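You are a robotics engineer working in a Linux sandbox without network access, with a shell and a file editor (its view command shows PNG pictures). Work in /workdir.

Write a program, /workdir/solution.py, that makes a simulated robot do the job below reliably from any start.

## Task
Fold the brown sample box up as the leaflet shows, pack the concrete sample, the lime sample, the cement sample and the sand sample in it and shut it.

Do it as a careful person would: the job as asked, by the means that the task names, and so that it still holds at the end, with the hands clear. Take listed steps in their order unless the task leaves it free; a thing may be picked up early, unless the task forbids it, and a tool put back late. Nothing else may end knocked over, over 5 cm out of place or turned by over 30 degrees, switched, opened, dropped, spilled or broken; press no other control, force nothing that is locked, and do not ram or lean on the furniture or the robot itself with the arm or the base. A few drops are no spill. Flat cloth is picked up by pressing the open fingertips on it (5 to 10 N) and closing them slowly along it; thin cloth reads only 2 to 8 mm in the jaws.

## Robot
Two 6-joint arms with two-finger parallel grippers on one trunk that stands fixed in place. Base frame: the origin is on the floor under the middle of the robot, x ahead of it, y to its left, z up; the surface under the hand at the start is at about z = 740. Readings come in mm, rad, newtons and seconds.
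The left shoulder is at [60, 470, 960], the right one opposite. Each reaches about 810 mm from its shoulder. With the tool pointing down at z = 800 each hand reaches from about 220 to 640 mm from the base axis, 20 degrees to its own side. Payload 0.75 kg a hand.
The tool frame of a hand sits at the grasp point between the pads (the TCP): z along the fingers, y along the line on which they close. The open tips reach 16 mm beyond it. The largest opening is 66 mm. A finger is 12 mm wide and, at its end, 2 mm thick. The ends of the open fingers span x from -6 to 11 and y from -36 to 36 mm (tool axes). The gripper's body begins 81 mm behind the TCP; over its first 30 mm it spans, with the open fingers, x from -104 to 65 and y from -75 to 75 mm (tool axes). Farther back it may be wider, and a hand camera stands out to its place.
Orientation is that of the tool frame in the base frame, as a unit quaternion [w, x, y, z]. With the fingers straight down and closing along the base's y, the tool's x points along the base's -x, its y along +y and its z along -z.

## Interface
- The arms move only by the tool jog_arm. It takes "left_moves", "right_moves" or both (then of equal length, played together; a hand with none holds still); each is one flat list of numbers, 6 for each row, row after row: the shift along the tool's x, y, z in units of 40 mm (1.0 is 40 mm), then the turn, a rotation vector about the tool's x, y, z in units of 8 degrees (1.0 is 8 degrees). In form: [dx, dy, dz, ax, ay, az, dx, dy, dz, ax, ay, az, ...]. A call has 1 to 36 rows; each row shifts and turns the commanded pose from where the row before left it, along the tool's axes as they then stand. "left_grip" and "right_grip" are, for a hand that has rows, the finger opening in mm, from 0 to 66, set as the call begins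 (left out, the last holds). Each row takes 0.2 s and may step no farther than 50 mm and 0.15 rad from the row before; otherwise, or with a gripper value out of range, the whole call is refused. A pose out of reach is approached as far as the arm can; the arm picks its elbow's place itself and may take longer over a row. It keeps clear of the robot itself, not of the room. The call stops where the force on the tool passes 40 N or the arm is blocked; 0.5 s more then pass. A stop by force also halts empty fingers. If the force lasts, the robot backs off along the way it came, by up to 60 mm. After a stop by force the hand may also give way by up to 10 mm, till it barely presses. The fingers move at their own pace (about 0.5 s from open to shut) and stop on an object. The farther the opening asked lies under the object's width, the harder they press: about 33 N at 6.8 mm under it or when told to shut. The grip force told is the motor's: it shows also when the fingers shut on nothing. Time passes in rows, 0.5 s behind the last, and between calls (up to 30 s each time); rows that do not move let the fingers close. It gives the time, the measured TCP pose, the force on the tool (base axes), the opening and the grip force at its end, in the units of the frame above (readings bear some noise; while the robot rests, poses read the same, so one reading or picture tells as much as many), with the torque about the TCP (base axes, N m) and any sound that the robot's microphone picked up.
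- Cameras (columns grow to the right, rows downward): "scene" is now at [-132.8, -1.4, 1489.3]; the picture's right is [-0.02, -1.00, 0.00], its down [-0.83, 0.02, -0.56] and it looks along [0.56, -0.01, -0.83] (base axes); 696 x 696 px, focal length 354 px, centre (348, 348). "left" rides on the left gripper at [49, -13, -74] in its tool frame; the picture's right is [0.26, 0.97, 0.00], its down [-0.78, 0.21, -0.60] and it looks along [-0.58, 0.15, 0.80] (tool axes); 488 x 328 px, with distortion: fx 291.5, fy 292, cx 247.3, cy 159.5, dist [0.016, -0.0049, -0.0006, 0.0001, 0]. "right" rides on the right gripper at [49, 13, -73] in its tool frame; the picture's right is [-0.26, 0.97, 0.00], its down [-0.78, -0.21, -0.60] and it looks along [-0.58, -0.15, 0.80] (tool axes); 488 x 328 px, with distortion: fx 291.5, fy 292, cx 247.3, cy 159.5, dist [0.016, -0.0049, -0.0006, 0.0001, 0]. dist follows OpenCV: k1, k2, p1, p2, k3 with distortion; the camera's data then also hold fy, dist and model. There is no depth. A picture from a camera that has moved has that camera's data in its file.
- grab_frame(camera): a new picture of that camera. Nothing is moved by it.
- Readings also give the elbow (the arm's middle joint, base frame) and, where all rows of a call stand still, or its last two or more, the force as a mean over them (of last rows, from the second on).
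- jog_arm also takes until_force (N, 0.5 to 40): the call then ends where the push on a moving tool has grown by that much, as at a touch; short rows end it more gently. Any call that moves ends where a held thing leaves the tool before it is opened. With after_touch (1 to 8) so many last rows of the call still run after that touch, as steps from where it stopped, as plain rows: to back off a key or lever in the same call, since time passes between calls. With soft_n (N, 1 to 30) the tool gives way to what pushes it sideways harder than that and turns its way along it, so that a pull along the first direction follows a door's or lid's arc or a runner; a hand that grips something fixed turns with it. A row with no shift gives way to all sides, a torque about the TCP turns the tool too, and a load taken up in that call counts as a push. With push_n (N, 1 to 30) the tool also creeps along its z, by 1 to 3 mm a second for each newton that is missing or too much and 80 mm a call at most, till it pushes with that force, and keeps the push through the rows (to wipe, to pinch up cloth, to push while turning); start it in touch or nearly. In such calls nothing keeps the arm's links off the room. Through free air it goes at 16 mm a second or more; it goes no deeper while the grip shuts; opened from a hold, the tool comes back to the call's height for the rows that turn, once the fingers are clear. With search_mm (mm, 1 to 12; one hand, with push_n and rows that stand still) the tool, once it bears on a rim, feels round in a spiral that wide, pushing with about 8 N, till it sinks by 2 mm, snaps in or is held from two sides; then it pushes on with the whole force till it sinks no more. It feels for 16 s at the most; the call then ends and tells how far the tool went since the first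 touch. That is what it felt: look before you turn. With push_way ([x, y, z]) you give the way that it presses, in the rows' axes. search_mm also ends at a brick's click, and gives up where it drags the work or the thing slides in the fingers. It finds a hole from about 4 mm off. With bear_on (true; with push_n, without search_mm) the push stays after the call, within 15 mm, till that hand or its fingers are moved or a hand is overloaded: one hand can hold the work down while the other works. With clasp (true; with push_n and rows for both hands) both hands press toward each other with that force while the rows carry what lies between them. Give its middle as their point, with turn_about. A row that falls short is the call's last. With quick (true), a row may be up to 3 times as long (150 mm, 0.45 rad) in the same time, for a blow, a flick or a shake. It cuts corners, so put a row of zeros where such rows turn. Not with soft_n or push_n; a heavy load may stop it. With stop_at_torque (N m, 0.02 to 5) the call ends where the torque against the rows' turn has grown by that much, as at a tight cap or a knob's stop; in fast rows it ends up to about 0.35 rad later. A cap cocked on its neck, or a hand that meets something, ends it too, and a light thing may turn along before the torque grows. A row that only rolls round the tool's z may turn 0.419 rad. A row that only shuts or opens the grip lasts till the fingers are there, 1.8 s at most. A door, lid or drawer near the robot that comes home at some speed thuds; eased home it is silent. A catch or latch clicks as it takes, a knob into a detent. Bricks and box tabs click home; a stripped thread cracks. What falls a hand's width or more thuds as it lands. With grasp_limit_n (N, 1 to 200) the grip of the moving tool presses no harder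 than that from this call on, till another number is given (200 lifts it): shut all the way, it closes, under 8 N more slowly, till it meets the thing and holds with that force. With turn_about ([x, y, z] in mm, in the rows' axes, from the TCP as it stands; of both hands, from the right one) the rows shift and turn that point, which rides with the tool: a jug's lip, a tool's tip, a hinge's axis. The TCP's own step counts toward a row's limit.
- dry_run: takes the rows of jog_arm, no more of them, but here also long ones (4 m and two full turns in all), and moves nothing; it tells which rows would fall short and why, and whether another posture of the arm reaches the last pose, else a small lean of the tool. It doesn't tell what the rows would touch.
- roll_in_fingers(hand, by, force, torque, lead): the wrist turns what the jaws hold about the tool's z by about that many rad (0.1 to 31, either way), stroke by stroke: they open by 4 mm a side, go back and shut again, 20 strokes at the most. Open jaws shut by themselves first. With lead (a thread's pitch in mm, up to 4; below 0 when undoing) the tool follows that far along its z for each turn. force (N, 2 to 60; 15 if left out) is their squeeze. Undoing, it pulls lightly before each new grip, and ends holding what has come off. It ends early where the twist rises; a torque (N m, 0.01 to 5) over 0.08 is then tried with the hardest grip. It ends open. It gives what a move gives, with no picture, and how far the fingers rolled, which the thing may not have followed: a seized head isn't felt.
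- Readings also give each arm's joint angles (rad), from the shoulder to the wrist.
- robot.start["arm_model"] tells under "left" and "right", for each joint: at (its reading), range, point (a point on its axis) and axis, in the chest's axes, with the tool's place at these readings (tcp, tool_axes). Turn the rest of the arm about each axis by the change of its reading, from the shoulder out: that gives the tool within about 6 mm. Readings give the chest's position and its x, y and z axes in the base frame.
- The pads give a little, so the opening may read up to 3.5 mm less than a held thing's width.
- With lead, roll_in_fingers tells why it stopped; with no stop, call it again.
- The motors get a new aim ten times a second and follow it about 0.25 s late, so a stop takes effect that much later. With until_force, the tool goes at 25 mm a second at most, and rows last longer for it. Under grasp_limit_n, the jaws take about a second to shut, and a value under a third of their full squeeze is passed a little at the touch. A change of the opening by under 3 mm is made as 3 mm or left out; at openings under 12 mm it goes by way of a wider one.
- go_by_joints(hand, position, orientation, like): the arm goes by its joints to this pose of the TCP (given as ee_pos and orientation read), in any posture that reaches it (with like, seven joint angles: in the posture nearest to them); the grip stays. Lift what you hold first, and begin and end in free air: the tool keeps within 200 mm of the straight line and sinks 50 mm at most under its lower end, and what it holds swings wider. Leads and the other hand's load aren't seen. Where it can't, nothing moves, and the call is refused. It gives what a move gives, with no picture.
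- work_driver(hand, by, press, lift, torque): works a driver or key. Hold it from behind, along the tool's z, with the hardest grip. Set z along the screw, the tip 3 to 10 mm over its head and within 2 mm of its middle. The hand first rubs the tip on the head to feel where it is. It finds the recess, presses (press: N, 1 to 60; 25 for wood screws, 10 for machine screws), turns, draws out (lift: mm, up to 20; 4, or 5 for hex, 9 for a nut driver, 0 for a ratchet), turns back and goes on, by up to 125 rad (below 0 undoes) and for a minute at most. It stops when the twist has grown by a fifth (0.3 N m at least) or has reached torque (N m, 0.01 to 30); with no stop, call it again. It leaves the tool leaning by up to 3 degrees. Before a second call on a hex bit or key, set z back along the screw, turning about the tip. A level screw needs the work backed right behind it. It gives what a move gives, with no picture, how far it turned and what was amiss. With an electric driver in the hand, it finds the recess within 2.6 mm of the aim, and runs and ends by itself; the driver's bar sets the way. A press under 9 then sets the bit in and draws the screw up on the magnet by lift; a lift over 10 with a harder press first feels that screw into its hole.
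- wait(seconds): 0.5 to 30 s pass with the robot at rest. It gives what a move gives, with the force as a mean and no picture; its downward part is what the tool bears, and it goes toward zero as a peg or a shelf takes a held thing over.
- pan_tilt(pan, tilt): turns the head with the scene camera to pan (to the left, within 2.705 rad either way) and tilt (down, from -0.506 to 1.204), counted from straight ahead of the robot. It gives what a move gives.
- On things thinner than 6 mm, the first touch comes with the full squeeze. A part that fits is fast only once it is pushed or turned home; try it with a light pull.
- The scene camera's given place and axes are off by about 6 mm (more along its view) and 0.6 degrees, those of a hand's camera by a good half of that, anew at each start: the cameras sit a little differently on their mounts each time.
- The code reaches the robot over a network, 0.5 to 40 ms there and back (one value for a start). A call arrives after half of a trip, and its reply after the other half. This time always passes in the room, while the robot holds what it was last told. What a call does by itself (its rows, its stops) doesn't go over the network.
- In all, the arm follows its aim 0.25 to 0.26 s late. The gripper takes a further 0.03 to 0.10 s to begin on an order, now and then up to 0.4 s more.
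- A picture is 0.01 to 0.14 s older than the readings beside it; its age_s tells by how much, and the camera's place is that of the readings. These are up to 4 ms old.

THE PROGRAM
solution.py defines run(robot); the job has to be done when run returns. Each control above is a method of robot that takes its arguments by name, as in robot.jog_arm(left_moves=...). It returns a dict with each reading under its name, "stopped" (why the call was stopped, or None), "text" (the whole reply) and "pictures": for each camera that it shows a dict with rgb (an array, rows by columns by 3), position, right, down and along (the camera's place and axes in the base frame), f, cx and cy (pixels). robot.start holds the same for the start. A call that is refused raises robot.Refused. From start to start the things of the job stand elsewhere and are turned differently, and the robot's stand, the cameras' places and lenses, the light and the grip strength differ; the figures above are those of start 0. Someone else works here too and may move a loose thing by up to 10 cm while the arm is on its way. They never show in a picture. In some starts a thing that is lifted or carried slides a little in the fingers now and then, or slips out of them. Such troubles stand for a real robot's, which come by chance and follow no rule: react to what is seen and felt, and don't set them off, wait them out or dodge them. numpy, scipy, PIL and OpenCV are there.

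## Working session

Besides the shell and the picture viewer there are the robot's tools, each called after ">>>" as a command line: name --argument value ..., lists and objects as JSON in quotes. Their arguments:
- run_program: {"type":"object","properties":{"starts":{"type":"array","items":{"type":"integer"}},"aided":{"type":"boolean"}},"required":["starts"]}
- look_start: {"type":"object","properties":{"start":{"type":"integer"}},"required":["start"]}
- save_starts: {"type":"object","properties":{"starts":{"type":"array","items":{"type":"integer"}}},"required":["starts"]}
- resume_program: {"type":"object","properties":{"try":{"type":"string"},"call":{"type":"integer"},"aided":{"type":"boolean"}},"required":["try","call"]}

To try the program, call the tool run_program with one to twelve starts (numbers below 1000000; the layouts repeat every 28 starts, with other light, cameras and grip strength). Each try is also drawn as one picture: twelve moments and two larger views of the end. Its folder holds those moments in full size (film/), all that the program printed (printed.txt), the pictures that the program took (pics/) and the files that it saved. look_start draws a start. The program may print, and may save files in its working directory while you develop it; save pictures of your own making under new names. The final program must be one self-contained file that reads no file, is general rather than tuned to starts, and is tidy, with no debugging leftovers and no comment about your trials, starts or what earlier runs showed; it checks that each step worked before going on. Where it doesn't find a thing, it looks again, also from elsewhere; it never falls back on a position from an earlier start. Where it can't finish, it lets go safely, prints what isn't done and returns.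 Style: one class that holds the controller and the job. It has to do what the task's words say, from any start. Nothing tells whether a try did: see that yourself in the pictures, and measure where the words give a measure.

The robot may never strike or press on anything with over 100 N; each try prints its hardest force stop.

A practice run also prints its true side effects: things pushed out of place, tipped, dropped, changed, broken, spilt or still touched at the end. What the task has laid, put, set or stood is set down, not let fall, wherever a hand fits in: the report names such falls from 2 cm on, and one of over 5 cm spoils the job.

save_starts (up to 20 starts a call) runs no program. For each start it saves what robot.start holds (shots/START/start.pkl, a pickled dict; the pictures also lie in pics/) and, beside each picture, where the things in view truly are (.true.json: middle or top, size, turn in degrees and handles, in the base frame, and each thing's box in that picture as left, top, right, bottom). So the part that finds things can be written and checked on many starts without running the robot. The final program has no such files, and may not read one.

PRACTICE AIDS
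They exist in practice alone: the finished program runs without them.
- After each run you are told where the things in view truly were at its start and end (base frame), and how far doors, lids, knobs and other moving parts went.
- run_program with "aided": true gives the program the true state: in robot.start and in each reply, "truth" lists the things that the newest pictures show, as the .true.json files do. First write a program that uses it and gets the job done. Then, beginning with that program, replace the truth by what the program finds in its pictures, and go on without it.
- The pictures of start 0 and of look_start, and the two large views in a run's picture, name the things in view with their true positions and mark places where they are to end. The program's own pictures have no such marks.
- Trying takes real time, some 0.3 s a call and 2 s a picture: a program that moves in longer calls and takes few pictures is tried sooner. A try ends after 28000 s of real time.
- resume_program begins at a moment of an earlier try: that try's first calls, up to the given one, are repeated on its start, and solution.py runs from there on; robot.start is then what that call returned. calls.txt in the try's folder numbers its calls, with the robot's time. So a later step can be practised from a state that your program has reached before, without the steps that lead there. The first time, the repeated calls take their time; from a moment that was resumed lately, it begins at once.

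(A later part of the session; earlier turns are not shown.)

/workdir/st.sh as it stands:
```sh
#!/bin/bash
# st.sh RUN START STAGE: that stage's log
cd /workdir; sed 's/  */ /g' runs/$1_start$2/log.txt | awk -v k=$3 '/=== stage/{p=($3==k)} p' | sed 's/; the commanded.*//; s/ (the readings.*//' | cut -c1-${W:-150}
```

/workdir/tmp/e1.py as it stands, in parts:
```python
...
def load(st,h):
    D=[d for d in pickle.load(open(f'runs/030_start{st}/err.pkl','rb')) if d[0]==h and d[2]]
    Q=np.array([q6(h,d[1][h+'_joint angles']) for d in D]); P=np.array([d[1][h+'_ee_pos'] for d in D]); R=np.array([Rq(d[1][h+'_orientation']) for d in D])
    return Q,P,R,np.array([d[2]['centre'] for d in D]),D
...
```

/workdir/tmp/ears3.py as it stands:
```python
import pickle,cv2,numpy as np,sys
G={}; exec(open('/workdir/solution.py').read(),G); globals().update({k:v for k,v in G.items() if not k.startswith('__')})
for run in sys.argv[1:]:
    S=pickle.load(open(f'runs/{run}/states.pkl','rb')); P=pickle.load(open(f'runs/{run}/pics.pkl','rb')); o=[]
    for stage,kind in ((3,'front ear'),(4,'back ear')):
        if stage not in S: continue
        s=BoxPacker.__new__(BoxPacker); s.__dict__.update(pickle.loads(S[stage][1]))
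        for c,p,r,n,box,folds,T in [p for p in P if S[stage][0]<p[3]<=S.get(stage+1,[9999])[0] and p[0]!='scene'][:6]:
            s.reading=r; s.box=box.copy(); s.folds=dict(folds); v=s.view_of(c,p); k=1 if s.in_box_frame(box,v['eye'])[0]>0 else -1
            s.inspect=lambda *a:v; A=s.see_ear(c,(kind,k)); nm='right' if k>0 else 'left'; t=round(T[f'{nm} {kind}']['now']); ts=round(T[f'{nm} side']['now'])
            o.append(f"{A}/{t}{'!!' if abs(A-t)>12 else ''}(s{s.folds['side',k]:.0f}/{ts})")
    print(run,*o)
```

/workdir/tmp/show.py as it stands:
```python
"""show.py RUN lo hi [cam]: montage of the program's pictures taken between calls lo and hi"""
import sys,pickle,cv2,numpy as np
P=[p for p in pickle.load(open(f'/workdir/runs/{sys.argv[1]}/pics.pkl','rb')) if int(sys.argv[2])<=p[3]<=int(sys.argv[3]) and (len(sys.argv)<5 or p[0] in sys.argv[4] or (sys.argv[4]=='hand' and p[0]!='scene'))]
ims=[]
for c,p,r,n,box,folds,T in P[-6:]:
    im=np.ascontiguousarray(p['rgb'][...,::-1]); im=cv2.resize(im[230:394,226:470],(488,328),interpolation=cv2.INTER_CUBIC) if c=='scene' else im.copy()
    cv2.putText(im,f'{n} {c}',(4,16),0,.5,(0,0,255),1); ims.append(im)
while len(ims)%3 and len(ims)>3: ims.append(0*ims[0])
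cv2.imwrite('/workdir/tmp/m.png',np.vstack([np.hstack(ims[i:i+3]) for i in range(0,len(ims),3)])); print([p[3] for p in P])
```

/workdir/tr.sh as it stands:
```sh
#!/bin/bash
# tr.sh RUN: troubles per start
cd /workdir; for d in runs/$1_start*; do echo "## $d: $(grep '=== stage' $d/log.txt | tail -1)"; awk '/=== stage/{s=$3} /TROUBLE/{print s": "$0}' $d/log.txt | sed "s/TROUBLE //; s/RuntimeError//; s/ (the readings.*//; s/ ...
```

>>> run_program --starts '[3,6,8,9,11,12,13,14]' --aided true

```text
start 3: the program ran to its end; ended at 1364 s after 745 calls; force stops 0; side effects: none; picture: runs/070_start3/film.png
truly, at the start (base frame, mm): brown sample box middle [410.0, 126.0, 741.0], turned -149.0 degrees; concrete sample middle [289.0, -191.0, 754.0], turned 178.0 degrees; brown sample box inside top [411.0, 124.0, 743.0], turned -149.0 degrees; lime sample middle [366.0, 386.0, 756.0], turned 123.0 degrees; cement sample middle [435.0, -221.0, 756.0], turned 62.0 degrees; sand sample middle [559.0, 485.0, 756.0], turned -28.0 degrees; brown sample box right back ear middle [362.0, -12.0, 741.0], turned to 0.0 degrees (shut 90.0, open 0.0); brown sample box right lid wing middle [418.0, -85.0, 741.0], turned to 0.0 degrees (shut 90.0, open 0.0); brown sample box right side middle [313.0, 67.0, 741.0], turned to 0.0 degrees (shut 90.0, open 0.0); brown sample box back wall middle [459.0, 46.0, 741.0], turned to -0.0 degrees (shut 90.0, open 0.0); brown sample box lid middle [504.0, -29.0, 741.0], turned to 0.0 degrees (shut 90.0, open 0.0); brown sample box right front ear middle [264.0, 148.0, 741.0], turned to -0.0 degrees (shut 90.0, open 0.0); brown sample box lid flap middle [548.0, -100.0, 741.0], turned to 0.0 degrees (shut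 90.0, open 0.0); brown sample box left front ear middle [457.0, 266.0, 741.0], turned to -0.0 degrees (shut 90.0, open 0.0); brown sample box inner wall middle [336.0, 248.0, 741.0], turned to 0.0 degrees (shut 90.0, open 0.0); brown sample box front wall middle [361.0, 205.0, 741.0], turned to -0.0 degrees (shut 90.0, open 0.0)
truly, at the end (base frame, mm): sand sample middle [431.0, 30.0, 759.0], turned -115.0 degrees
truly, parts that move: brown sample box right back ear turns from 90 (shut) to 0 (open) degrees: 0 at the start, -9.3 to 159.3 on the way, 91 at the end; brown sample box right lid wing turns from 90 (shut) to 0 (open) degrees: 0 at the start, 0 to 172 on the way, 99.8 at the end; brown sample box right side turns from 90 (shut) to 0 (open) degrees: 0 at the start, 0 to 138.8 on the way, 90.5 at the end; brown sample box back wall turns from 90 (shut) to 0 (open) degrees: -0 at the start, -0.3 to 90.7 on the way, 87.3 at the end; brown sample box lid turns from 90 (shut) to 0 (open) degrees: 0 at the start, -0.4 to 95.6 on the way, 94.5 at the end; brown sample box right front ear turns from 90 (shut) to 0 (open) degrees: -0 at the start, -9.3 to 150.4 on the way, 89.5 at the end; brown sample box lid flap turns from 90 (shut) to 0 (open) degrees: 0 at the start, 0 to 123.3 on the way, 84 at the end; brown sample box left front ear turns from 90 (shut) to 0 (open) degrees: -0 at the start, -13.8 to 146 on the way, 89.5 at the end

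start 6: the program ran to its end; ended at 1105 s after 596 calls; force stops 0; side effects: none; picture: runs/070_start6/film.png
truly, at the start (base frame, mm): brown sample box middle [363.0, -75.0, 741.0], turned 172.0 degrees; concrete sample middle [312.0, -466.0, 754.0], turned 45.0 degrees; brown sample box inside top [362.0, -76.0, 743.0], turned 172.0 degrees; lime sample middle [289.0, 154.0, 756.0], turned 85.0 degrees; cement sample middle [613.0, -212.0, 756.0], turned 24.0 degrees; sand sample middle [378.0, 198.0, 756.0], turned 100.0 degrees; brown sample box inner wall middle [382.0, 67.0, 741.0], turned to 0.0 degrees (shut 90.0, open 0.0); brown sample box wall top middle [379.0, 42.0, 741.0], turned to -0.0 degrees (shut 90.0, open 0.0); brown sample box front wall middle [375.0, 18.0, 741.0], turned to -0.0 degrees (shut 90.0, open 0.0); brown sample box right front ear middle [264.0, 35.0, 741.0], turned to -0.0 degrees (shut 90.0, open 0.0); brown sample box left lid wing middle [440.0, -271.0, 741.0], turned to 0.0 degrees (shut 90.0, open 0.0); brown sample box left front ear middle [487.0, 4.0, 741.0], turned to -0.0 degrees (shut 90.0, open 0.0); brown sample box right side middle [250.0, -59.0, 741.0], turned to 0.0 degrees (shut 90.0, open 0.0); brown sample box lid flap middle [327.0, -337.0, 741.0], turned to 0.0 degrees (shut 90.0, open 0.0); brown sample box lid middle [338.0, -254.0, 741.0], turned to 0.0 degrees (shut 90.0, open 0.0); brown sample box left side middle [475.0, -90.0, 741.0], turned to 0.0 degrees (shut 90.0, open 0.0)
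truly, at the end (base frame, mm): brown sample box middle [397.0, 64.0, 742.0], turned -180.0 degrees; concrete sample middle [312.0, -466.0, 754.0], turned 45.0 degrees; brown sample box inside top [397.0, 63.0, 743.0], turned -180.0 degrees; lime sample middle [356.0, 425.0, 756.0], turned 131.0 degrees; cement sample middle [560.0, -290.0, 756.0], turned 9.0 degrees; sand sample middle [301.0, 348.0, 756.0], turned 114.0 degrees; brown sample box lid flap middle [399.0, -201.0, 742.0], turned to 0.2 degrees (shut 90.0, open 0.0); brown sample box wall top middle [397.0, 133.0, 784.0], turned to 91.2 degrees (shut 90.0, open 0.0); brown sample box front wall middle [397.0, 136.0, 763.0], turned to 89.3 degrees (shut 90.0, open 0.0); brown sample box inner wall middle [397.0, 129.0, 763.0], turned to 87.8 degrees (shut 90.0, open 0.0); brown sample box right lid wing middle [314.0, -120.0, 757.0], turned to 99.9 degrees (shut 90.0, open 0.0)
truly, parts that move: brown sample box inner wall turns from 90 (shut) to 0 (open) degrees: 0 at the start, -0.1 to 108.4 on the way, 87.8 at the end; brown sample box wall top turns from 90 (shut) to 0 (open) degrees: -0 at the start, -0 to 98.5 on the way, 91.2 at the end; brown sample box front wall turns from 90 (shut) to 0 (open) degrees: -0 at the start, -0.3 to 91.3 on the way, 89.3 at the end; brown sample box right front ear turns from 90 (shut) to 0 (open) degrees: -0 at the start, -13.1 to 147.1 on the way, 89.5 at the end; brown sample box left lid wing turns from 90 (shut) to 0 (open) degrees: 0 at the start, 0 to 60.8 on the way, 20.8 at the end; brown sample box left front ear turns from 90 (shut) to 0 (open) degrees: -0 at the start, -14.7 to 148.7 on the way, 89.5 at the end; brown sample box right side turns from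 90 (shut) to 0 (open) degrees: 0 at the start, 0 to 140.6 on the way, 90 at the end; brown sample box lid flap turns from 90 (shut) to 0 (open) degrees: 0 at the start, 0 to 0.2 on the way, 0.2 at the end

start 8: the program ran to its end; ended at 1391 s after 785 calls; force stops 0; side effects: none; picture: runs/070_start8/film.png
truly, at the start (base frame, mm): brown sample box middle [391.0, -14.0, 741.0], turned -153.0 degrees; concrete sample middle [355.0, -334.0, 754.0], turned -129.0 degrees; brown sample box inside top [392.0, -16.0, 743.0], turned -153.0 degrees; lime sample middle [519.0, 252.0, 756.0], turned -145.0 degrees; cement sample middle [306.0, -427.0, 756.0], turned -164.0 degrees; sand sample middle [370.0, 287.0, 756.0], turned 167.0 degrees; brown sample box right lid wing middle [384.0, -225.0, 741.0], turned to 0.0 degrees (shut 90.0, open 0.0); brown sample box right back ear middle [333.0, -149.0, 741.0], turned to 0.0 degrees (shut 90.0, open 0.0); brown sample box inner wall middle [325.0, 112.0, 741.0], turned to 0.0 degrees (shut 90.0, open 0.0); brown sample box wall top middle [336.0, 91.0, 741.0], turned to -0.0 degrees (shut 90.0, open 0.0); brown sample box lid middle [474.0, -175.0, 741.0], turned to 0.0 degrees (shut 90.0, open 0.0); brown sample box front wall middle [348.0, 68.0, 741.0], turned to -0.0 degrees (shut 90.0, open 0.0); brown sample box back wall middle [434.0, -97.0, 741.0], turned to -0.0 degrees (shut 90.0, open 0.0); brown sample box lid flap middle [513.0, -249.0, 741.0], turned to 0.0 degrees (shut 90.0, open 0.0); brown sample box left front ear middle [447.0, 122.0, 741.0], turned to -0.0 degrees (shut 90.0, open 0.0); brown sample box right side middle [290.0, -66.0, 741.0], turned to 0.0 degrees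 (shut 90.0, open 0.0)
truly, at the end (base frame, mm): brown sample box inside top [393.0, 35.0, 743.0], turned 180.0 degrees; sand sample middle [429.0, 65.0, 759.0], turned 65.0 degrees
truly, parts that move: brown sample box right lid wing turns from 90 (shut) to 0 (open) degrees: 0 at the start, 0 to 172 on the way, 98.8 at the end; brown sample box right back ear turns from 90 (shut) to 0 (open) degrees: 0 at the start, -9.4 to 161.7 on the way, 91.9 at the end; brown sample box inner wall turns from 90 (shut) to 0 (open) degrees: 0 at the start, 0 to 101.7 on the way, 87.9 at the end; brown sample box wall top turns from 90 (shut) to 0 (open) degrees: -0 at the start, -0 to 97.7 on the way, 91.1 at the end; brown sample box lid turns from 90 (shut) to 0 (open) degrees: 0 at the start, -0.2 to 95.5 on the way, 95 at the end; brown sample box front wall turns from 90 (shut) to 0 (open) degrees: -0 at the start, -0.3 to 91.7 on the way, 89.3 at the end; brown sample box back wall turns from 90 (shut) to 0 (open) degrees: -0 at the start, -0.2 to 90.7 on the way, 87.3 at the end; brown sample box lid flap turns from 90 (shut) to 0 (open) degrees: 0 at the start, 0 to 127.7 on the way, 84 at the end

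start 9: the program ran to its end; ended at 914 s after 493 calls; force stops 0; side effects: none; picture: runs/070_start9/film.png
truly, at the start (base frame, mm): brown sample box middle [432.0, 173.0, 741.0], turned -8.0 degrees; concrete sample middle [396.0, -290.0, 754.0], turned 147.0 degrees; brown sample box inside top [432.0, 175.0, 743.0], turned -8.0 degrees; lime sample middle [327.0, 555.0, 756.0], turned -99.0 degrees; cement sample middle [358.0, -118.0, 756.0], turned 172.0 degrees; sand sample middle [332.0, 440.0, 756.0], turned -50.0 degrees; brown sample box inner wall middle [413.0, 32.0, 741.0], turned to 0.0 degrees (shut 90.0, open 0.0); brown sample box wall top middle [416.0, 56.0, 741.0], turned to -0.0 degrees (shut 90.0, open 0.0); brown sample box lid middle [455.0, 353.0, 741.0], turned to 0.0 degrees (shut 90.0, open 0.0); brown sample box front wall middle [419.0, 81.0, 741.0], turned to -0.0 degrees (shut 90.0, open 0.0); brown sample box left front ear middle [307.0, 93.0, 741.0], turned to -0.0 degrees (shut 90.0, open 0.0); brown sample box left lid wing middle [353.0, 369.0, 741.0], turned to 0.0 degrees (shut 90.0, open 0.0); brown sample box lid flap middle [466.0, 436.0, 741.0], turned to 0.0 degrees (shut 90.0, open 0.0); brown sample box back wall middle [444.0, 265.0, 741.0], turned to -0.0 degrees (shut 90.0, open 0.0); brown sample box left back ear middle [332.0, 280.0, 741.0], turned to 0.0 degrees (shut 90.0, open 0.0); brown sample box right lid wing middle [558.0, 342.0, 741.0], turned to 0.0 degrees (shut 90.0, open 0.0)
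truly, at the end (base frame, mm): brown sample box middle [407.0, -52.0, 742.0], turned 0.0 degrees; concrete sample middle [299.0, -352.0, 754.0], turned -151.0 degrees; brown sample box inside top [407.0, -50.0, 743.0], turned 0.0 degrees; lime sample middle [327.0, 555.0, 756.0], turned -99.0 degrees; cement sample middle [499.0, -360.0, 756.0], turned 135.0 degrees; sand sample middle [580.0, 498.0, 756.0], turned -19.0 degrees; brown sample box lid flap middle [408.0, 213.0, 742.0], turned to 0.2 degrees (shut 90.0, open 0.0); brown sample box inner wall middle [407.0, -188.0, 771.0], turned to 1.3 degrees (shut 90.0, open 0.0); brown sample box wall top middle [407.0, -166.0, 761.0], turned to 1.3 degrees (shut 90.0, open 0.0); brown sample box left front ear middle [339.0, -122.0, 767.0], turned to 84.7 degrees (shut 90.0, open 0.0); brown sample box left lid wing middle [305.0, 133.0, 742.0], turned to 0.2 degrees (shut 90.0, open 0.0); brown sample box front wall middle [407.0, -143.0, 750.0], turned to 24.0 degrees (shut 90.0, open 0.0)
truly, parts that move: brown sample box inner wall turns from 90 (shut) to 0 (open) degrees: 0 at the start, 0 to 10.4 on the way, 1.3 at the end; brown sample box wall top turns from 90 (shut) to 0 (open) degrees: -0 at the start, -0 to 11.7 on the way, 1.3 at the end; brown sample box lid turns from 90 (shut) to 0 (open) degrees: 0 at the start, -0.2 to 0.2 on the way, -0 at the end; brown sample box front wall turns from 90 (shut) to 0 (open) degrees: -0 at the start, -0 to 49 on the way, 24 at the end; brown sample box left front ear turns from 90 (shut) to 0 (open) degrees: -0 at the start, -11 to 150 on the way, 84.7 at the end; brown sample box left lid wing turns from 90 (shut) to 0 (open) degrees: 0 at the start, 0 to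 0.3 on the way, 0.2 at the end; brown sample box lid flap turns from 90 (shut) to 0 (open) degrees: 0 at the start, 0 to 0.3 on the way, 0.2 at the end; brown sample box back wall turns from 90 (shut) to 0 (open) degrees: -0 at the start, -0 to 0.3 on the way, 0 at the end

start 11: the program ran to its end; ended at 1347 s after 744 calls; force stops 0; side effects: none; picture: runs/070_start11/film.png
truly, at the start (base frame, mm): brown sample box middle [394.0, 95.0, 741.0], turned 167.0 degrees; concrete sample middle [322.0, -376.0, 754.0], turned -167.0 degrees; brown sample box inside top [394.0, 94.0, 743.0], turned 167.0 degrees; lime sample middle [371.0, 324.0, 756.0], turned -96.0 degrees; cement sample middle [420.0, -233.0, 756.0], turned -8.0 degrees; sand sample middle [346.0, 477.0, 756.0], turned 179.0 degrees; brown sample box lid middle [354.0, -81.0, 741.0], turned to 0.0 degrees (shut 90.0, open 0.0); brown sample box back wall middle [373.0, 4.0, 741.0], turned to -0.0 degrees (shut 90.0, open 0.0); brown sample box lid flap middle [335.0, -163.0, 741.0], turned to 0.0 degrees (shut 90.0, open 0.0); brown sample box right lid wing middle [253.0, -61.0, 741.0], turned to 0.0 degrees (shut 90.0, open 0.0); brown sample box left lid wing middle [454.0, -107.0, 741.0], turned to 0.0 degrees (shut 90.0, open 0.0); brown sample box right back ear middle [264.0, 30.0, 741.0], turned to 0.0 degrees (shut 90.0, open 0.0); brown sample box left back ear middle [484.0, -20.0, 741.0], turned to 0.0 degrees (shut 90.0, open 0.0); brown sample box right side middle [284.0, 121.0, 741.0], turned to 0.0 degrees (shut 90.0, open 0.0); brown sample box left side middle [505.0, 70.0, 741.0], turned to 0.0 degrees (shut 90.0, open 0.0); brown sample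 box right front ear middle [306.0, 214.0, 741.0], turned to -0.0 degrees (shut 90.0, open 0.0)
truly, at the end (base frame, mm): brown sample box inside top [396.0, 13.0, 743.0], turned 180.0 degrees; sand sample middle [436.0, 40.0, 759.0], turned 88.0 degrees
truly, parts that move: brown sample box lid turns from 90 (shut) to 0 (open) degrees: 0 at the start, -0.4 to 95.6 on the way, 95.5 at the end; brown sample box back wall turns from 90 (shut) to 0 (open) degrees: -0 at the start, -1 to 90.6 on the way, 87.3 at the end; brown sample box lid flap turns from 90 (shut) to 0 (open) degrees: 0 at the start, 0 to 117.3 on the way, 84 at the end; brown sample box right lid wing turns from 90 (shut) to 0 (open) degrees: 0 at the start, 0 to 172 on the way, 99.7 at the end; brown sample box left lid wing turns from 90 (shut) to 0 (open) degrees: 0 at the start, 0 to 172 on the way, 100.3 at the end; brown sample box right back ear turns from 90 (shut) to 0 (open) degrees: 0 at the start, -11.7 to 157.1 on the way, 89.3 at the end; brown sample box left back ear turns from 90 (shut) to 0 (open) degrees: 0 at the start, -10 to 157.8 on the way, 90.1 at the end; brown sample box right side turns from 90 (shut) to 0 (open) degrees: 0 at the start, 0 to 140 on the way, 90 at the end

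start 12: the program ran to its end; ended at 1337 s after 738 calls; force stops 0; side effects: none; picture: runs/070_start12/film.png
truly, at the start (base frame, mm): brown sample box middle [408.0, -104.0, 741.0], turned 178.0 degrees; concrete sample middle [473.0, -511.0, 754.0], turned 153.0 degrees; brown sample box inside top [408.0, -106.0, 743.0], turned 178.0 degrees; lime sample middle [469.0, 197.0, 756.0], turned 67.0 degrees; cement sample middle [297.0, -450.0, 756.0], turned -178.0 degrees; sand sample middle [478.0, 324.0, 756.0], turned 80.0 degrees; brown sample box inner wall middle [412.0, 38.0, 741.0], turned to 0.0 degrees (shut 90.0, open 0.0); brown sample box right front ear middle [298.0, -5.0, 741.0], turned to -0.0 degrees (shut 90.0, open 0.0); brown sample box wall top middle [412.0, 14.0, 741.0], turned to -0.0 degrees (shut 90.0, open 0.0); brown sample box lid flap middle [400.0, -369.0, 741.0], turned to 0.0 degrees (shut 90.0, open 0.0); brown sample box front wall middle [411.0, -11.0, 741.0], turned to -0.0 degrees (shut 90.0, open 0.0); brown sample box lid middle [403.0, -285.0, 741.0], turned to 0.0 degrees (shut 90.0, open 0.0); brown sample box right lid wing middle [300.0, -285.0, 741.0], turned to 0.0 degrees (shut 90.0, open 0.0); brown sample box back wall middle [405.0, -197.0, 741.0], turned to -0.0 degrees (shut 90.0, open 0.0); brown sample box left lid wing middle [506.0, -291.0, 741.0], turned to 0.0 degrees (shut 90.0, open 0.0); brown sample box right side middle [295.0, -101.0, 741.0], turned to 0.0 degrees (shut 90.0, open 0.0)
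truly, at the end (base frame, mm): brown sample box inside top [398.0, 13.0, 743.0], turned -179.0 degrees; sand sample middle [435.0, 44.0, 759.0], turned -10.0 degrees
truly, parts that move: brown sample box inner wall turns from 90 (shut) to 0 (open) degrees: 0 at the start, 0 to 108.2 on the way, 88.1 at the end; brown sample box right front ear turns from 90 (shut) to 0 (open) degrees: -0 at the start, -14.7 to 152.2 on the way, 89.5 at the end; brown sample box wall top turns from 90 (shut) to 0 (open) degrees: -0 at the start, -0 to 98.5 on the way, 91 at the end; brown sample box lid flap turns from 90 (shut) to 0 (open) degrees: 0 at the start, 0 to 113.2 on the way, 90.3 at the end; brown sample box front wall turns from 90 (shut) to 0 (open) degrees: -0 at the start, -0.4 to 91.1 on the way, 89.3 at the end; brown sample box lid turns from 90 (shut) to 0 (open) degrees: 0 at the start, -0.4 to 95.5 on the way, 95.5 at the end; brown sample box right lid wing turns from 90 (shut) to 0 (open) degrees: 0 at the start, 0 to 172 on the way, 99.4 at the end; brown sample box back wall turns from 90 (shut) to 0 (open) degrees: -0 at the start, -0.2 to 90.6 on the way, 87.3 at the end

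start 13: the program ran to its end; ended at 1301 s after 707 calls; force stops 0; side effects: none; picture: runs/070_start13/film.png
truly, at the start (base frame, mm): brown sample box middle [459.0, 122.0, 741.0], turned -180.0 degrees; concrete sample middle [624.0, -381.0, 754.0], turned 55.0 degrees; brown sample box inside top [459.0, 120.0, 743.0], turned -180.0 degrees; lime sample middle [532.0, 450.0, 756.0], turned 155.0 degrees; cement sample middle [445.0, -344.0, 756.0], turned -9.0 degrees; sand sample middle [581.0, 326.0, 756.0], turned 11.0 degrees; brown sample box right lid wing middle [356.0, -62.0, 741.0], turned to 0.0 degrees (shut 90.0, open 0.0); brown sample box lid flap middle [459.0, -143.0, 741.0], turned to 0.0 degrees (shut 90.0, open 0.0); brown sample box lid middle [459.0, -59.0, 741.0], turned to 0.0 degrees (shut 90.0, open 0.0); brown sample box right back ear middle [346.0, 29.0, 741.0], turned to 0.0 degrees (shut 90.0, open 0.0); brown sample box right front ear middle [346.0, 217.0, 741.0], turned to -0.0 degrees (shut 90.0, open 0.0); brown sample box right side middle [346.0, 122.0, 741.0], turned to 0.0 degrees (shut 90.0, open 0.0); brown sample box front wall middle [459.0, 215.0, 741.0], turned to -0.0 degrees (shut 90.0, open 0.0); brown sample box wall top middle [459.0, 240.0, 741.0], turned to -0.0 degrees (shut 90.0, open 0.0); brown sample box back wall middle [459.0, 29.0, 741.0], turned to -0.0 degrees (shut 90.0, open 0.0); brown sample box inner wall middle [459.0, 265.0, 741.0], turned to 0.0 degrees (shut 90.0, open 0.0)
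truly, at the end (base frame, mm): brown sample box inside top [407.0, 9.0, 743.0], turned -179.0 degrees; sand sample middle [446.0, 37.0, 759.0], turned -47.0 degrees
truly, parts that move: brown sample box right lid wing turns from 90 (shut) to 0 (open) degrees: 0 at the start, -0.3 to 172 on the way, 99.4 at the end; brown sample box lid flap turns from 90 (shut) to 0 (open) degrees: 0 at the start, 0 to 116.5 on the way, 84 at the end; brown sample box lid turns from 90 (shut) to 0 (open) degrees: 0 at the start, -0.4 to 95.6 on the way, 95.3 at the end; brown sample box right back ear turns from 90 (shut) to 0 (open) degrees: 0 at the start, -10.6 to 158.1 on the way, 90.5 at the end; brown sample box right front ear turns from 90 (shut) to 0 (open) degrees: -0 at the start, -10.6 to 148.6 on the way, 89.5 at the end; brown sample box right side turns from 90 (shut) to 0 (open) degrees: 0 at the start, 0 to 139.4 on the way, 89.7 at the end; brown sample box front wall turns from 90 (shut) to 0 (open) degrees: -0 at the start, -0.3 to 91.3 on the way, 89.3 at the end; brown sample box wall top turns from 90 (shut) to 0 (open) degrees: -0 at the start, -0 to 97.6 on the way, 88.2 at the end

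start 14: the program ran to its end; ended at 1358 s after 736 calls; force stops 0; side effects: none; picture: runs/070_start14/film.png
truly, at the start (base frame, mm): brown sample box middle [445.0, -70.0, 741.0], turned 14.0 degrees; concrete sample middle [350.0, -514.0, 754.0], turned -168.0 degrees; brown sample box inside top [445.0, -68.0, 743.0], turned 14.0 degrees; lime sample middle [336.0, 358.0, 756.0], turned 8.0 degrees; cement sample middle [480.0, -326.0, 756.0], turned -1.0 degrees; sand sample middle [596.0, 219.0, 756.0], turned 125.0 degrees; brown sample box inner wall middle [479.0, -209.0, 741.0], turned to 0.0 degrees (shut 90.0, open 0.0); brown sample box left front ear middle [358.0, -189.0, 741.0], turned to -0.0 degrees (shut 90.0, open 0.0); brown sample box wall top middle [473.0, -185.0, 741.0], turned to -0.0 degrees (shut 90.0, open 0.0); brown sample box front wall middle [467.0, -161.0, 741.0], turned to -0.0 degrees (shut 90.0, open 0.0); brown sample box left lid wing middle [301.0, 84.0, 741.0], turned to 0.0 degrees (shut 90.0, open 0.0); brown sample box left back ear middle [313.0, -7.0, 741.0], turned to 0.0 degrees (shut 90.0, open 0.0); brown sample box lid middle [402.0, 106.0, 741.0], turned to 0.0 degrees (shut 90.0, open 0.0); brown sample box left side middle [335.0, -97.0, 741.0], turned to 0.0 degrees (shut 90.0, open 0.0); brown sample box lid flap middle [382.0, 187.0, 741.0], turned to 0.0 degrees (shut 90.0, open 0.0); brown sample box back wall middle [423.0, 21.0, 741.0], turned to -0.0 degrees (shut 90.0, open 0.0)
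truly, at the end (base frame, mm): brown sample box middle [398.0, -31.0, 741.0], turned -4.0 degrees; brown sample box inside top [398.0, -29.0, 743.0], turned -4.0 degrees
truly, parts that move: brown sample box inner wall turns from 90 (shut) to 0 (open) degrees: 0 at the start, 0 to 108.3 on the way, 87.7 at the end; brown sample box left front ear turns from 90 (shut) to 0 (open) degrees: -0 at the start, -25 to 154.5 on the way, 89.5 at the end; brown sample box wall top turns from 90 (shut) to 0 (open) degrees: -0 at the start, -0 to 97.8 on the way, 91.3 at the end; brown sample box front wall turns from 90 (shut) to 0 (open) degrees: -0 at the start, -0.3 to 90.9 on the way, 89.3 at the end; brown sample box left lid wing turns from 90 (shut) to 0 (open) degrees: 0 at the start, 0 to 172 on the way, 99.3 at the end; brown sample box left back ear turns from 90 (shut) to 0 (open) degrees: 0 at the start, -25 to 160.3 on the way, 90.1 at the end; brown sample box lid turns from 90 (shut) to 0 (open) degrees: 0 at the start, -0.4 to 95.6 on the way, 95.1 at the end; brown sample box left side turns from 90 (shut) to 0 (open) degrees: 0 at the start, 0 to 144.9 on the way, 91.2 at the end
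```

```bash
cd /workdir; ./tr.sh 070; python3 tmp/ears3.py 070_start{3,6,8,9,11,12,13,14} | tr ' ' '\n' | grep -c '!!'
```

```text
## runs/070_start11: === stage 12 after call 744
11: confirm_box<come_down<press_lid<shut ('the box has moved')
## runs/070_start12: === stage 12 after call 738
11: shut ('the flap has not gone in')
11: confirm_box<come_down<shut ('the box has moved')
## runs/070_start13: === stage 12 after call 707
## runs/070_start14: === stage 12 after call 736
## runs/070_start3: === stage 12 after call 745
10: carry<pack ('the sand sample is no longer where it was')
## runs/070_start6: === stage 7 after call 442
7: check_fold<fold_wing ('the card has sprung back too far')
7: check_fold<fold_wing ('the card has sprung back too far')
7: check_fold<fold_wing ('the card has sprung back too far')
## runs/070_start8: === stage 12 after call 785
11: shut ('the flap has not gone in')
11: confirm_box<come_down<shut ('the box has moved')
## runs/070_start9: === stage 5 after call 357
5: fold_front ('the finger slips off the edge of the card')
5: fold_front ('the finger slips off the edge of the card')
5: fold_front ('the finger slips off the edge of the card')
2
```

```bash
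cd /workdir && ./st.sh 070 6 7 | grep -v "^track \['scene'\] [01]\.[0-9]* \[[^]]*\] *$" | grep -v "lift_off\|let_go" | head -44; echo; ./st.sh 070 9 5 | grep -v "^track \['scene'\] [01]\.[0-9]* \[[^]]*\] *$" | grep -v "lift_off\|let_go" | head -36
```

```text
=== stage 7 after call 442
[872] carry r(-164,306,77)e(4,-1,-10) 
[874] carry r(-192,289,42)e(6,1,-11) 
[877] carry r(-209,283,21)e(-2,0,2) 
[880] carry r(-210,282,20)e(-3,-2,1)w46 
[881] carry r(-206,284,55)e(1,1,-7)w46 
[883] carry r(-149,364,46)e(6,2,-16)w46 
[886] carry r(-157,361,37)e(-1,-1,4)w46 
[888] carry r(-156,361,21)e(0,0,2)w46F(0,0,4) 
[890] carry r(-155,362,19)e(1,0,0)w56F(2,1,2) 
[892] carry r(-155,362,79)e(0,1,-1)w56 
[906] bear_down l(34,164,1)e(-2,-2,-2)w0F(1,1,22) 
[915] swing_edge r(-130,185,-1)e(-1,2,0)F(4,2,5) 
[916] swing_edge r(-120,184,2)e(3,1,3)F(-24,-3,-4) l(34,165,1)e(-2,-2,-2)w0F(11,-1,24) W-=5 
[919] swing_edge r(-104,183,30)e(9,0,5)F(-16,-1,5) W-=61 
[920] raise_panel r(-132,184,45)e(0,1,5) l(34,165,2)e(-2,-2,-1)w0F(1,1,19) box(398,64,-179.0,t0) W-=27 
track ['right', 'scene'] 0.99 [399.5 65.7 181.6] 
track ['right', 'scene'] 0.94 [399.3 65.8 181.7] ('wing', -1)=90 
[938] swing_edge r(-108,184,18)e(0,1,-1) 
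[940] swing_edge r(-92,182,9)e(8,-1,-10)F(-11,-7,-4) l(34,164,1)e(-3,-2,-2)w0F(6,-1,21) 
[941] swing_edge r(-78,168,11)e(22,-15,-8)F(-9,-7,-4) 
[942] lead r(-91,179,25)e(4,-4,1)F(0,0,-3) 
[942] lead r(-85,178,28)e(4,-5,3)F(4,2,0) 
[944] lead r(-78,182,24)e(5,-1,0)F(6,4,1) 
[944] lead r(-76,186,19)e(1,3,-4)F(7,3,2) 
[945] lead r(-73,189,15)e(-2,6,-5)F(7,4,2) 
[946] lead r(-71,192,9)e(-3,9,-6)F(-1,-2,2) 
[947] lead r(-73,193,2)e(-9,10,-7)F(-9,-7,-1) box(399,64,-179.0,t0) 
[948] lead r(-67,193,3)e(-3,10,-5)F(-5,-3,-4) 
[949] raise_panel r(-67,193,1)e(-4,10,-4)F(-1,-1,8) 
wait2 
[956] raise_panel r(-116,187,73)e(5,4,-17) l(33,164,2)e(-4,-3,-1)w0F(3,-1,21) W-=23 
track ['scene', 'right'] 0.85 [397.1 70.3 182.3] 
track ['scene', 'right'] 0.94 [397.2 70.2 182.3] ('wing', -1)=75 
TROUBLE check_fold < fold_wing RuntimeError('the card has sprung back too far')
track ['scene'] 0.99 [395.4 70.4 182.4] ('wing', -1)=66 
[984] bear_down l(32,164,2)e(-2,-2,-1)w0F(-1,3,20) box(395,69,-178.0,t0) 
[993] swing_edge r(-111,182,24)e(-2,-1,4) 
[994] swing_edge r(-94,182,14)e(6,-1,-5)F(-3,-3,-4) l(33,165,1)e(-2,-2,-2)w0F(3,0,21) 
[995] swing_edge r(-79,167,16)e(21,-16,-3)F(-4,-3,-4) 
[996] lead r(-93,177,31)e(2,-6,8)F(6,4,0) 
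[997] lead r(-86,180,27)e(3,-3,2)F(7,5,2) 
[998] lead r(-76,182,19)e(7,-1,-6)F(9,4,2) 
[999] lead r(-75,186,18)e(2,3,-5)F(9,5,1) 

=== stage 5 after call 357
[729] bear_down l(4,55,6)e(4,0,3)w0F(-2,1,29) 
[736] crease_wall_top r(1,-165,0)e(1,2,1)F(-1,0,6) 
[738] crease_wall_top r(-2,-159,0)e(-2,3,1)F(-7,-17,2) l(4,56,6)e(4,1,3)w0F(-4,9,29) 
[742] crease_wall_top r(-9,-131,39)e(-9,20,3)F(2,-2,-6) box(409,-63,0.0,t0) iw=10 wt=12 fw=29 
[745] crease_wall_top r(-4,-122,43)e(-4,8,3)F(-7,-7,1) l(4,55,6)e(4,0,3)w0F(-1,2,28) iw=9 wt=11 fw=37 
[746] lead r(-1,-123,43)e(-1,2,1)F(-7,-6,1) iw=8 wt=9 fw=38 
[747] lead r(2,-118,43)e(2,-1,0)F(-6,-7,1) fw=42 
[748] lead r(2,-112,44)e(2,-1,1)F(-5,-7,1) iw=7 wt=8 fw=47 
[748] lead r(1,-110,43)e(1,0,0)F(-5,-7,2) fw=48 
[750] crease_wall_top r(-1,-148,79)e(-1,2,-1) l(4,56,6)e(4,1,3)w0F(-6,4,28) iw=1 wt=1 fw=20 
track ['scene'] 1.01 [407.9 -62.3 -0.2] front wall=21 wall top=1 
track ['scene'] 1.01 [408.3 -62.3 -0. ] front wall=14 wall top=13 
track ['scene'] 1.00 [408.5 -62.2 0. ] front wall=10 wall top=21 
[756] crease_wall_top r(-2,-166,-1)e(-2,1,0)F(-1,-1,16) 
[757] crease_wall_top r(-10,-141,1)e(-10,22,2)F(-4,-4,3) l(4,56,5)e(5,1,2)w0F(0,4,30) 
[762] crease_wall_top r(-10,-130,30)e(-10,21,0)F(-1,-1,-5) iw=3 wt=3 fw=35 
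[764] crease_wall_top r(-4,-121,35)e(-4,9,2)F(-5,-6,1) l(4,56,6)e(5,0,3)w0F(-4,0,26) iw=4 wt=5 fw=42 
[765] lead r(-2,-122,35)e(-2,3,0)F(-5,-6,0) 
[766] lead r(2,-119,36)e(2,-2,0)F(-5,-6,2) fw=44 
[767] lead r(2,-112,37)e(2,-1,1)F(-5,-6,1) iw=5 wt=6 fw=47 
[768] lead r(1,-109,36)e(1,1,0)F(2,-1,3) fw=48 
[770] crease_wall_top r(-1,-149,72)e(-1,1,-1) l(4,55,6)e(5,0,3)w0F(-3,2,28) iw=1 wt=1 fw=22 
track ['scene'] 0.99 [408.3 -62.4 -0.1] front wall=22 wall top=1 
track ['scene'] 0.99 [408.7 -62.4 0. ] front wall=15 wall top=13 
track ['scene'] 0.99 [408.9 -62.3 0. ] front wall=11 wall top=23 
[775] crease_wall_top r(4,-164,0)e(4,4,1)F(0,-1,5) 
[777] crease_wall_top r(-12,-131,4)e(-12,31,5)F(-4,-8,5) l(3,55,6)e(4,0,3)w0F(-1,7,26) fw=28 
[781] crease_wall_top r(-17,-118,31)e(-17,33,1)F(-1,0,-6) wt=4 iw=4 fw=42 
[783] crease_wall_top r(-5,-118,35)e(-5,12,2)F(-5,-5,1) l(4,55,6)e(5,0,3)w0F(-1,-1,25) fw=44 
[784] lead r(-2,-122,35)e(-2,3,0)F(-6,-5,1) fw=42 
[785] lead r(3,-120,35)e(3,-3,-1)F(-6,-6,2) fw=44 
[786] lead r(3,-112,37)e(3,-1,1)F(-5,-7,2) iw=5 wt=6 fw=47 
[787] lead r(2,-110,36)e(2,0,0)F(2,-1,3) fw=48 
[789] crease_wall_top r(-1,-149,70)e(-1,1,-3) l(5,55,6)e(5,0,3)w0F(-1,-1,27) iw=1 wt=1 fw=23 
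track ['scene'] 1.01 [408.3 -62.6 -0.1] front wall=23 wall top=1 
```

```bash
cd /workdir && python3 - <<'EOF'
import pickle
P=pickle.load(open('runs/070_start6/pics.pkl','rb')); print([(p[0],p[3]) for p in P if 470<p[3]<525])
EOF
python3 tmp/show.py 070_start6 482 510; for s in 8 12 11; do echo "#### $s"; ./st.sh 070 $s 11 | grep -v "lift_off\|let_go\|^travel\|^come\|^settle" | awk '/tuck_flap/{p=1} p' | head -$([ $s = 8 ] && echo 34 || echo 0); done
```

```text
[('scene', 474), ('right', 485), ('scene', 486), ('scene', 507), ('right', 510), ('scene', 512), ('scene', 513), ('scene', 514), ('scene', 516), ('scene', 521)]
[485, 486, 507, 510]
#### 8
[1249] tuck_flap l(0,-111,65)e(0,1,-1)w0 
track ['scene'] 1.00 [ 404.4 13.7 -180.3] lid=66 flap=61 
[1250] tuck_flap l(0,-96,66)e(0,0,0)w0 
[1255] tuck_flap l(6,-44,51)e(6,11,4)w0F(5,-7,5) r(0,66,41)e(0,-6,3)F(1,6,3) box(403,20,-179.0,t0) fl=128 lid=63 
[1256] lead l(7,-51,45)e(7,4,-2)w0F(-2,1,1) box(402,21,-179.0,t0) fl=115 
[1257] tuck_flap r(2,65,43)e(2,-7,5)F(4,7,6) l(7,-57,42)e(7,0,-5)w0F(-4,2,-4) box(402,22,-180.0,t0) fl=109 lid=65 
[1258] tuck_flap r(1,65,42)e(1,-7,6)F(4,7,9) l(6,-60,41)e(6,-3,-6)w0F(-3,1,-3) fl=112 lid=71 
[1258] tuck_flap r(0,68,39)e(0,-4,6)F(5,8,15) l(6,-61,40)e(6,-4,-7)w0F(-4,0,0) lid=82 bw=88 
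[1259] tuck_flap r(-2,68,45)e(-2,-4,14)F(10,14,25) l(4,-62,40)e(4,-5,-7)w0F(-4,-2,0) box(403,23,-180.0,t0) 
[1261] tuck_flap l(8,-72,48)e(8,-2,-11)w0 r(-3,68,45)e(-3,-4,14)F(7,6,23) fl=94 bw=88 
[1262] tuck_flap l(5,-98,85)e(5,-3,-10)w0 box(404,23,-180.0,t0) 
[1265] tuck_flap r(5,104,95)e(5,4,-15) box(397,15,180.0,t0) fl=91 lid=84 bw=86 
track ['scene'] 0.94 [ 399.4 16.5 -180.3] 
track ['scene'] 0.95 [ 398.8 16.7 -180.3] back wall=85 lid=92 
track ['scene'] 0.98 [ 396.8 16.7 -180.2] back wall=86 lid=84 
track ['scene'] 0.98 [ 397.4 17. -180.2] back wall=85 lid=85 
TROUBLE shut RuntimeError('the flap has not gone in')
track ['scene'] 0.98 [ 396.1 16.7 -180.2] 
track ['scene'] 0.95 [ 397.7 16.7 -180.3] back wall=85 lid=92 
track ['scene'] 0.98 [ 394.9 16.6 -180.1] back wall=86 lid=82 
track ['scene'] 0.99 [ 395.6 16.9 -180.2] back wall=85 lid=84 
track ['scene'] 0.98 [ 395.5 16.9 -180.2] 
track ['scene'] 0.98 [ 395.5 17. -180.3] 
track ['scene'] 0.95 [ 397.5 16.9 -180.4] back wall=85 lid=92 
track ['scene'] 0.98 [ 395. 16.9 -180.3] back wall=85 lid=83 
track ['scene'] 0.98 [ 395.6 17.1 -180.4] back wall=85 lid=84 
track ['scene'] 1.00 [ 394.4 16.9 -180.2] 
[1277] lead r(1,71,37)e(1,-1,1)F(5,7,3) lid=78 bw=91 fl=69 
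track ['scene'] 1.00 [ 397.4 25.3 -180.4] 
TROUBLE confirm_box < come_down < shut RuntimeError('the box has moved')
track ['scene'] 0.54 [ 392. 22.2 -180.2] box(397,19,180.0,t0) 
track ['scene'] 0.55 [ 390.9 22. -180.1] 
track ['scene'] 0.94 [ 391.8 22.1 -179.6] back wall=55 lid=41 
track ['scene'] 0.93 [ 391.7 22.4 -179.5] back wall=50 lid=47 
#### 12
#### 11
```

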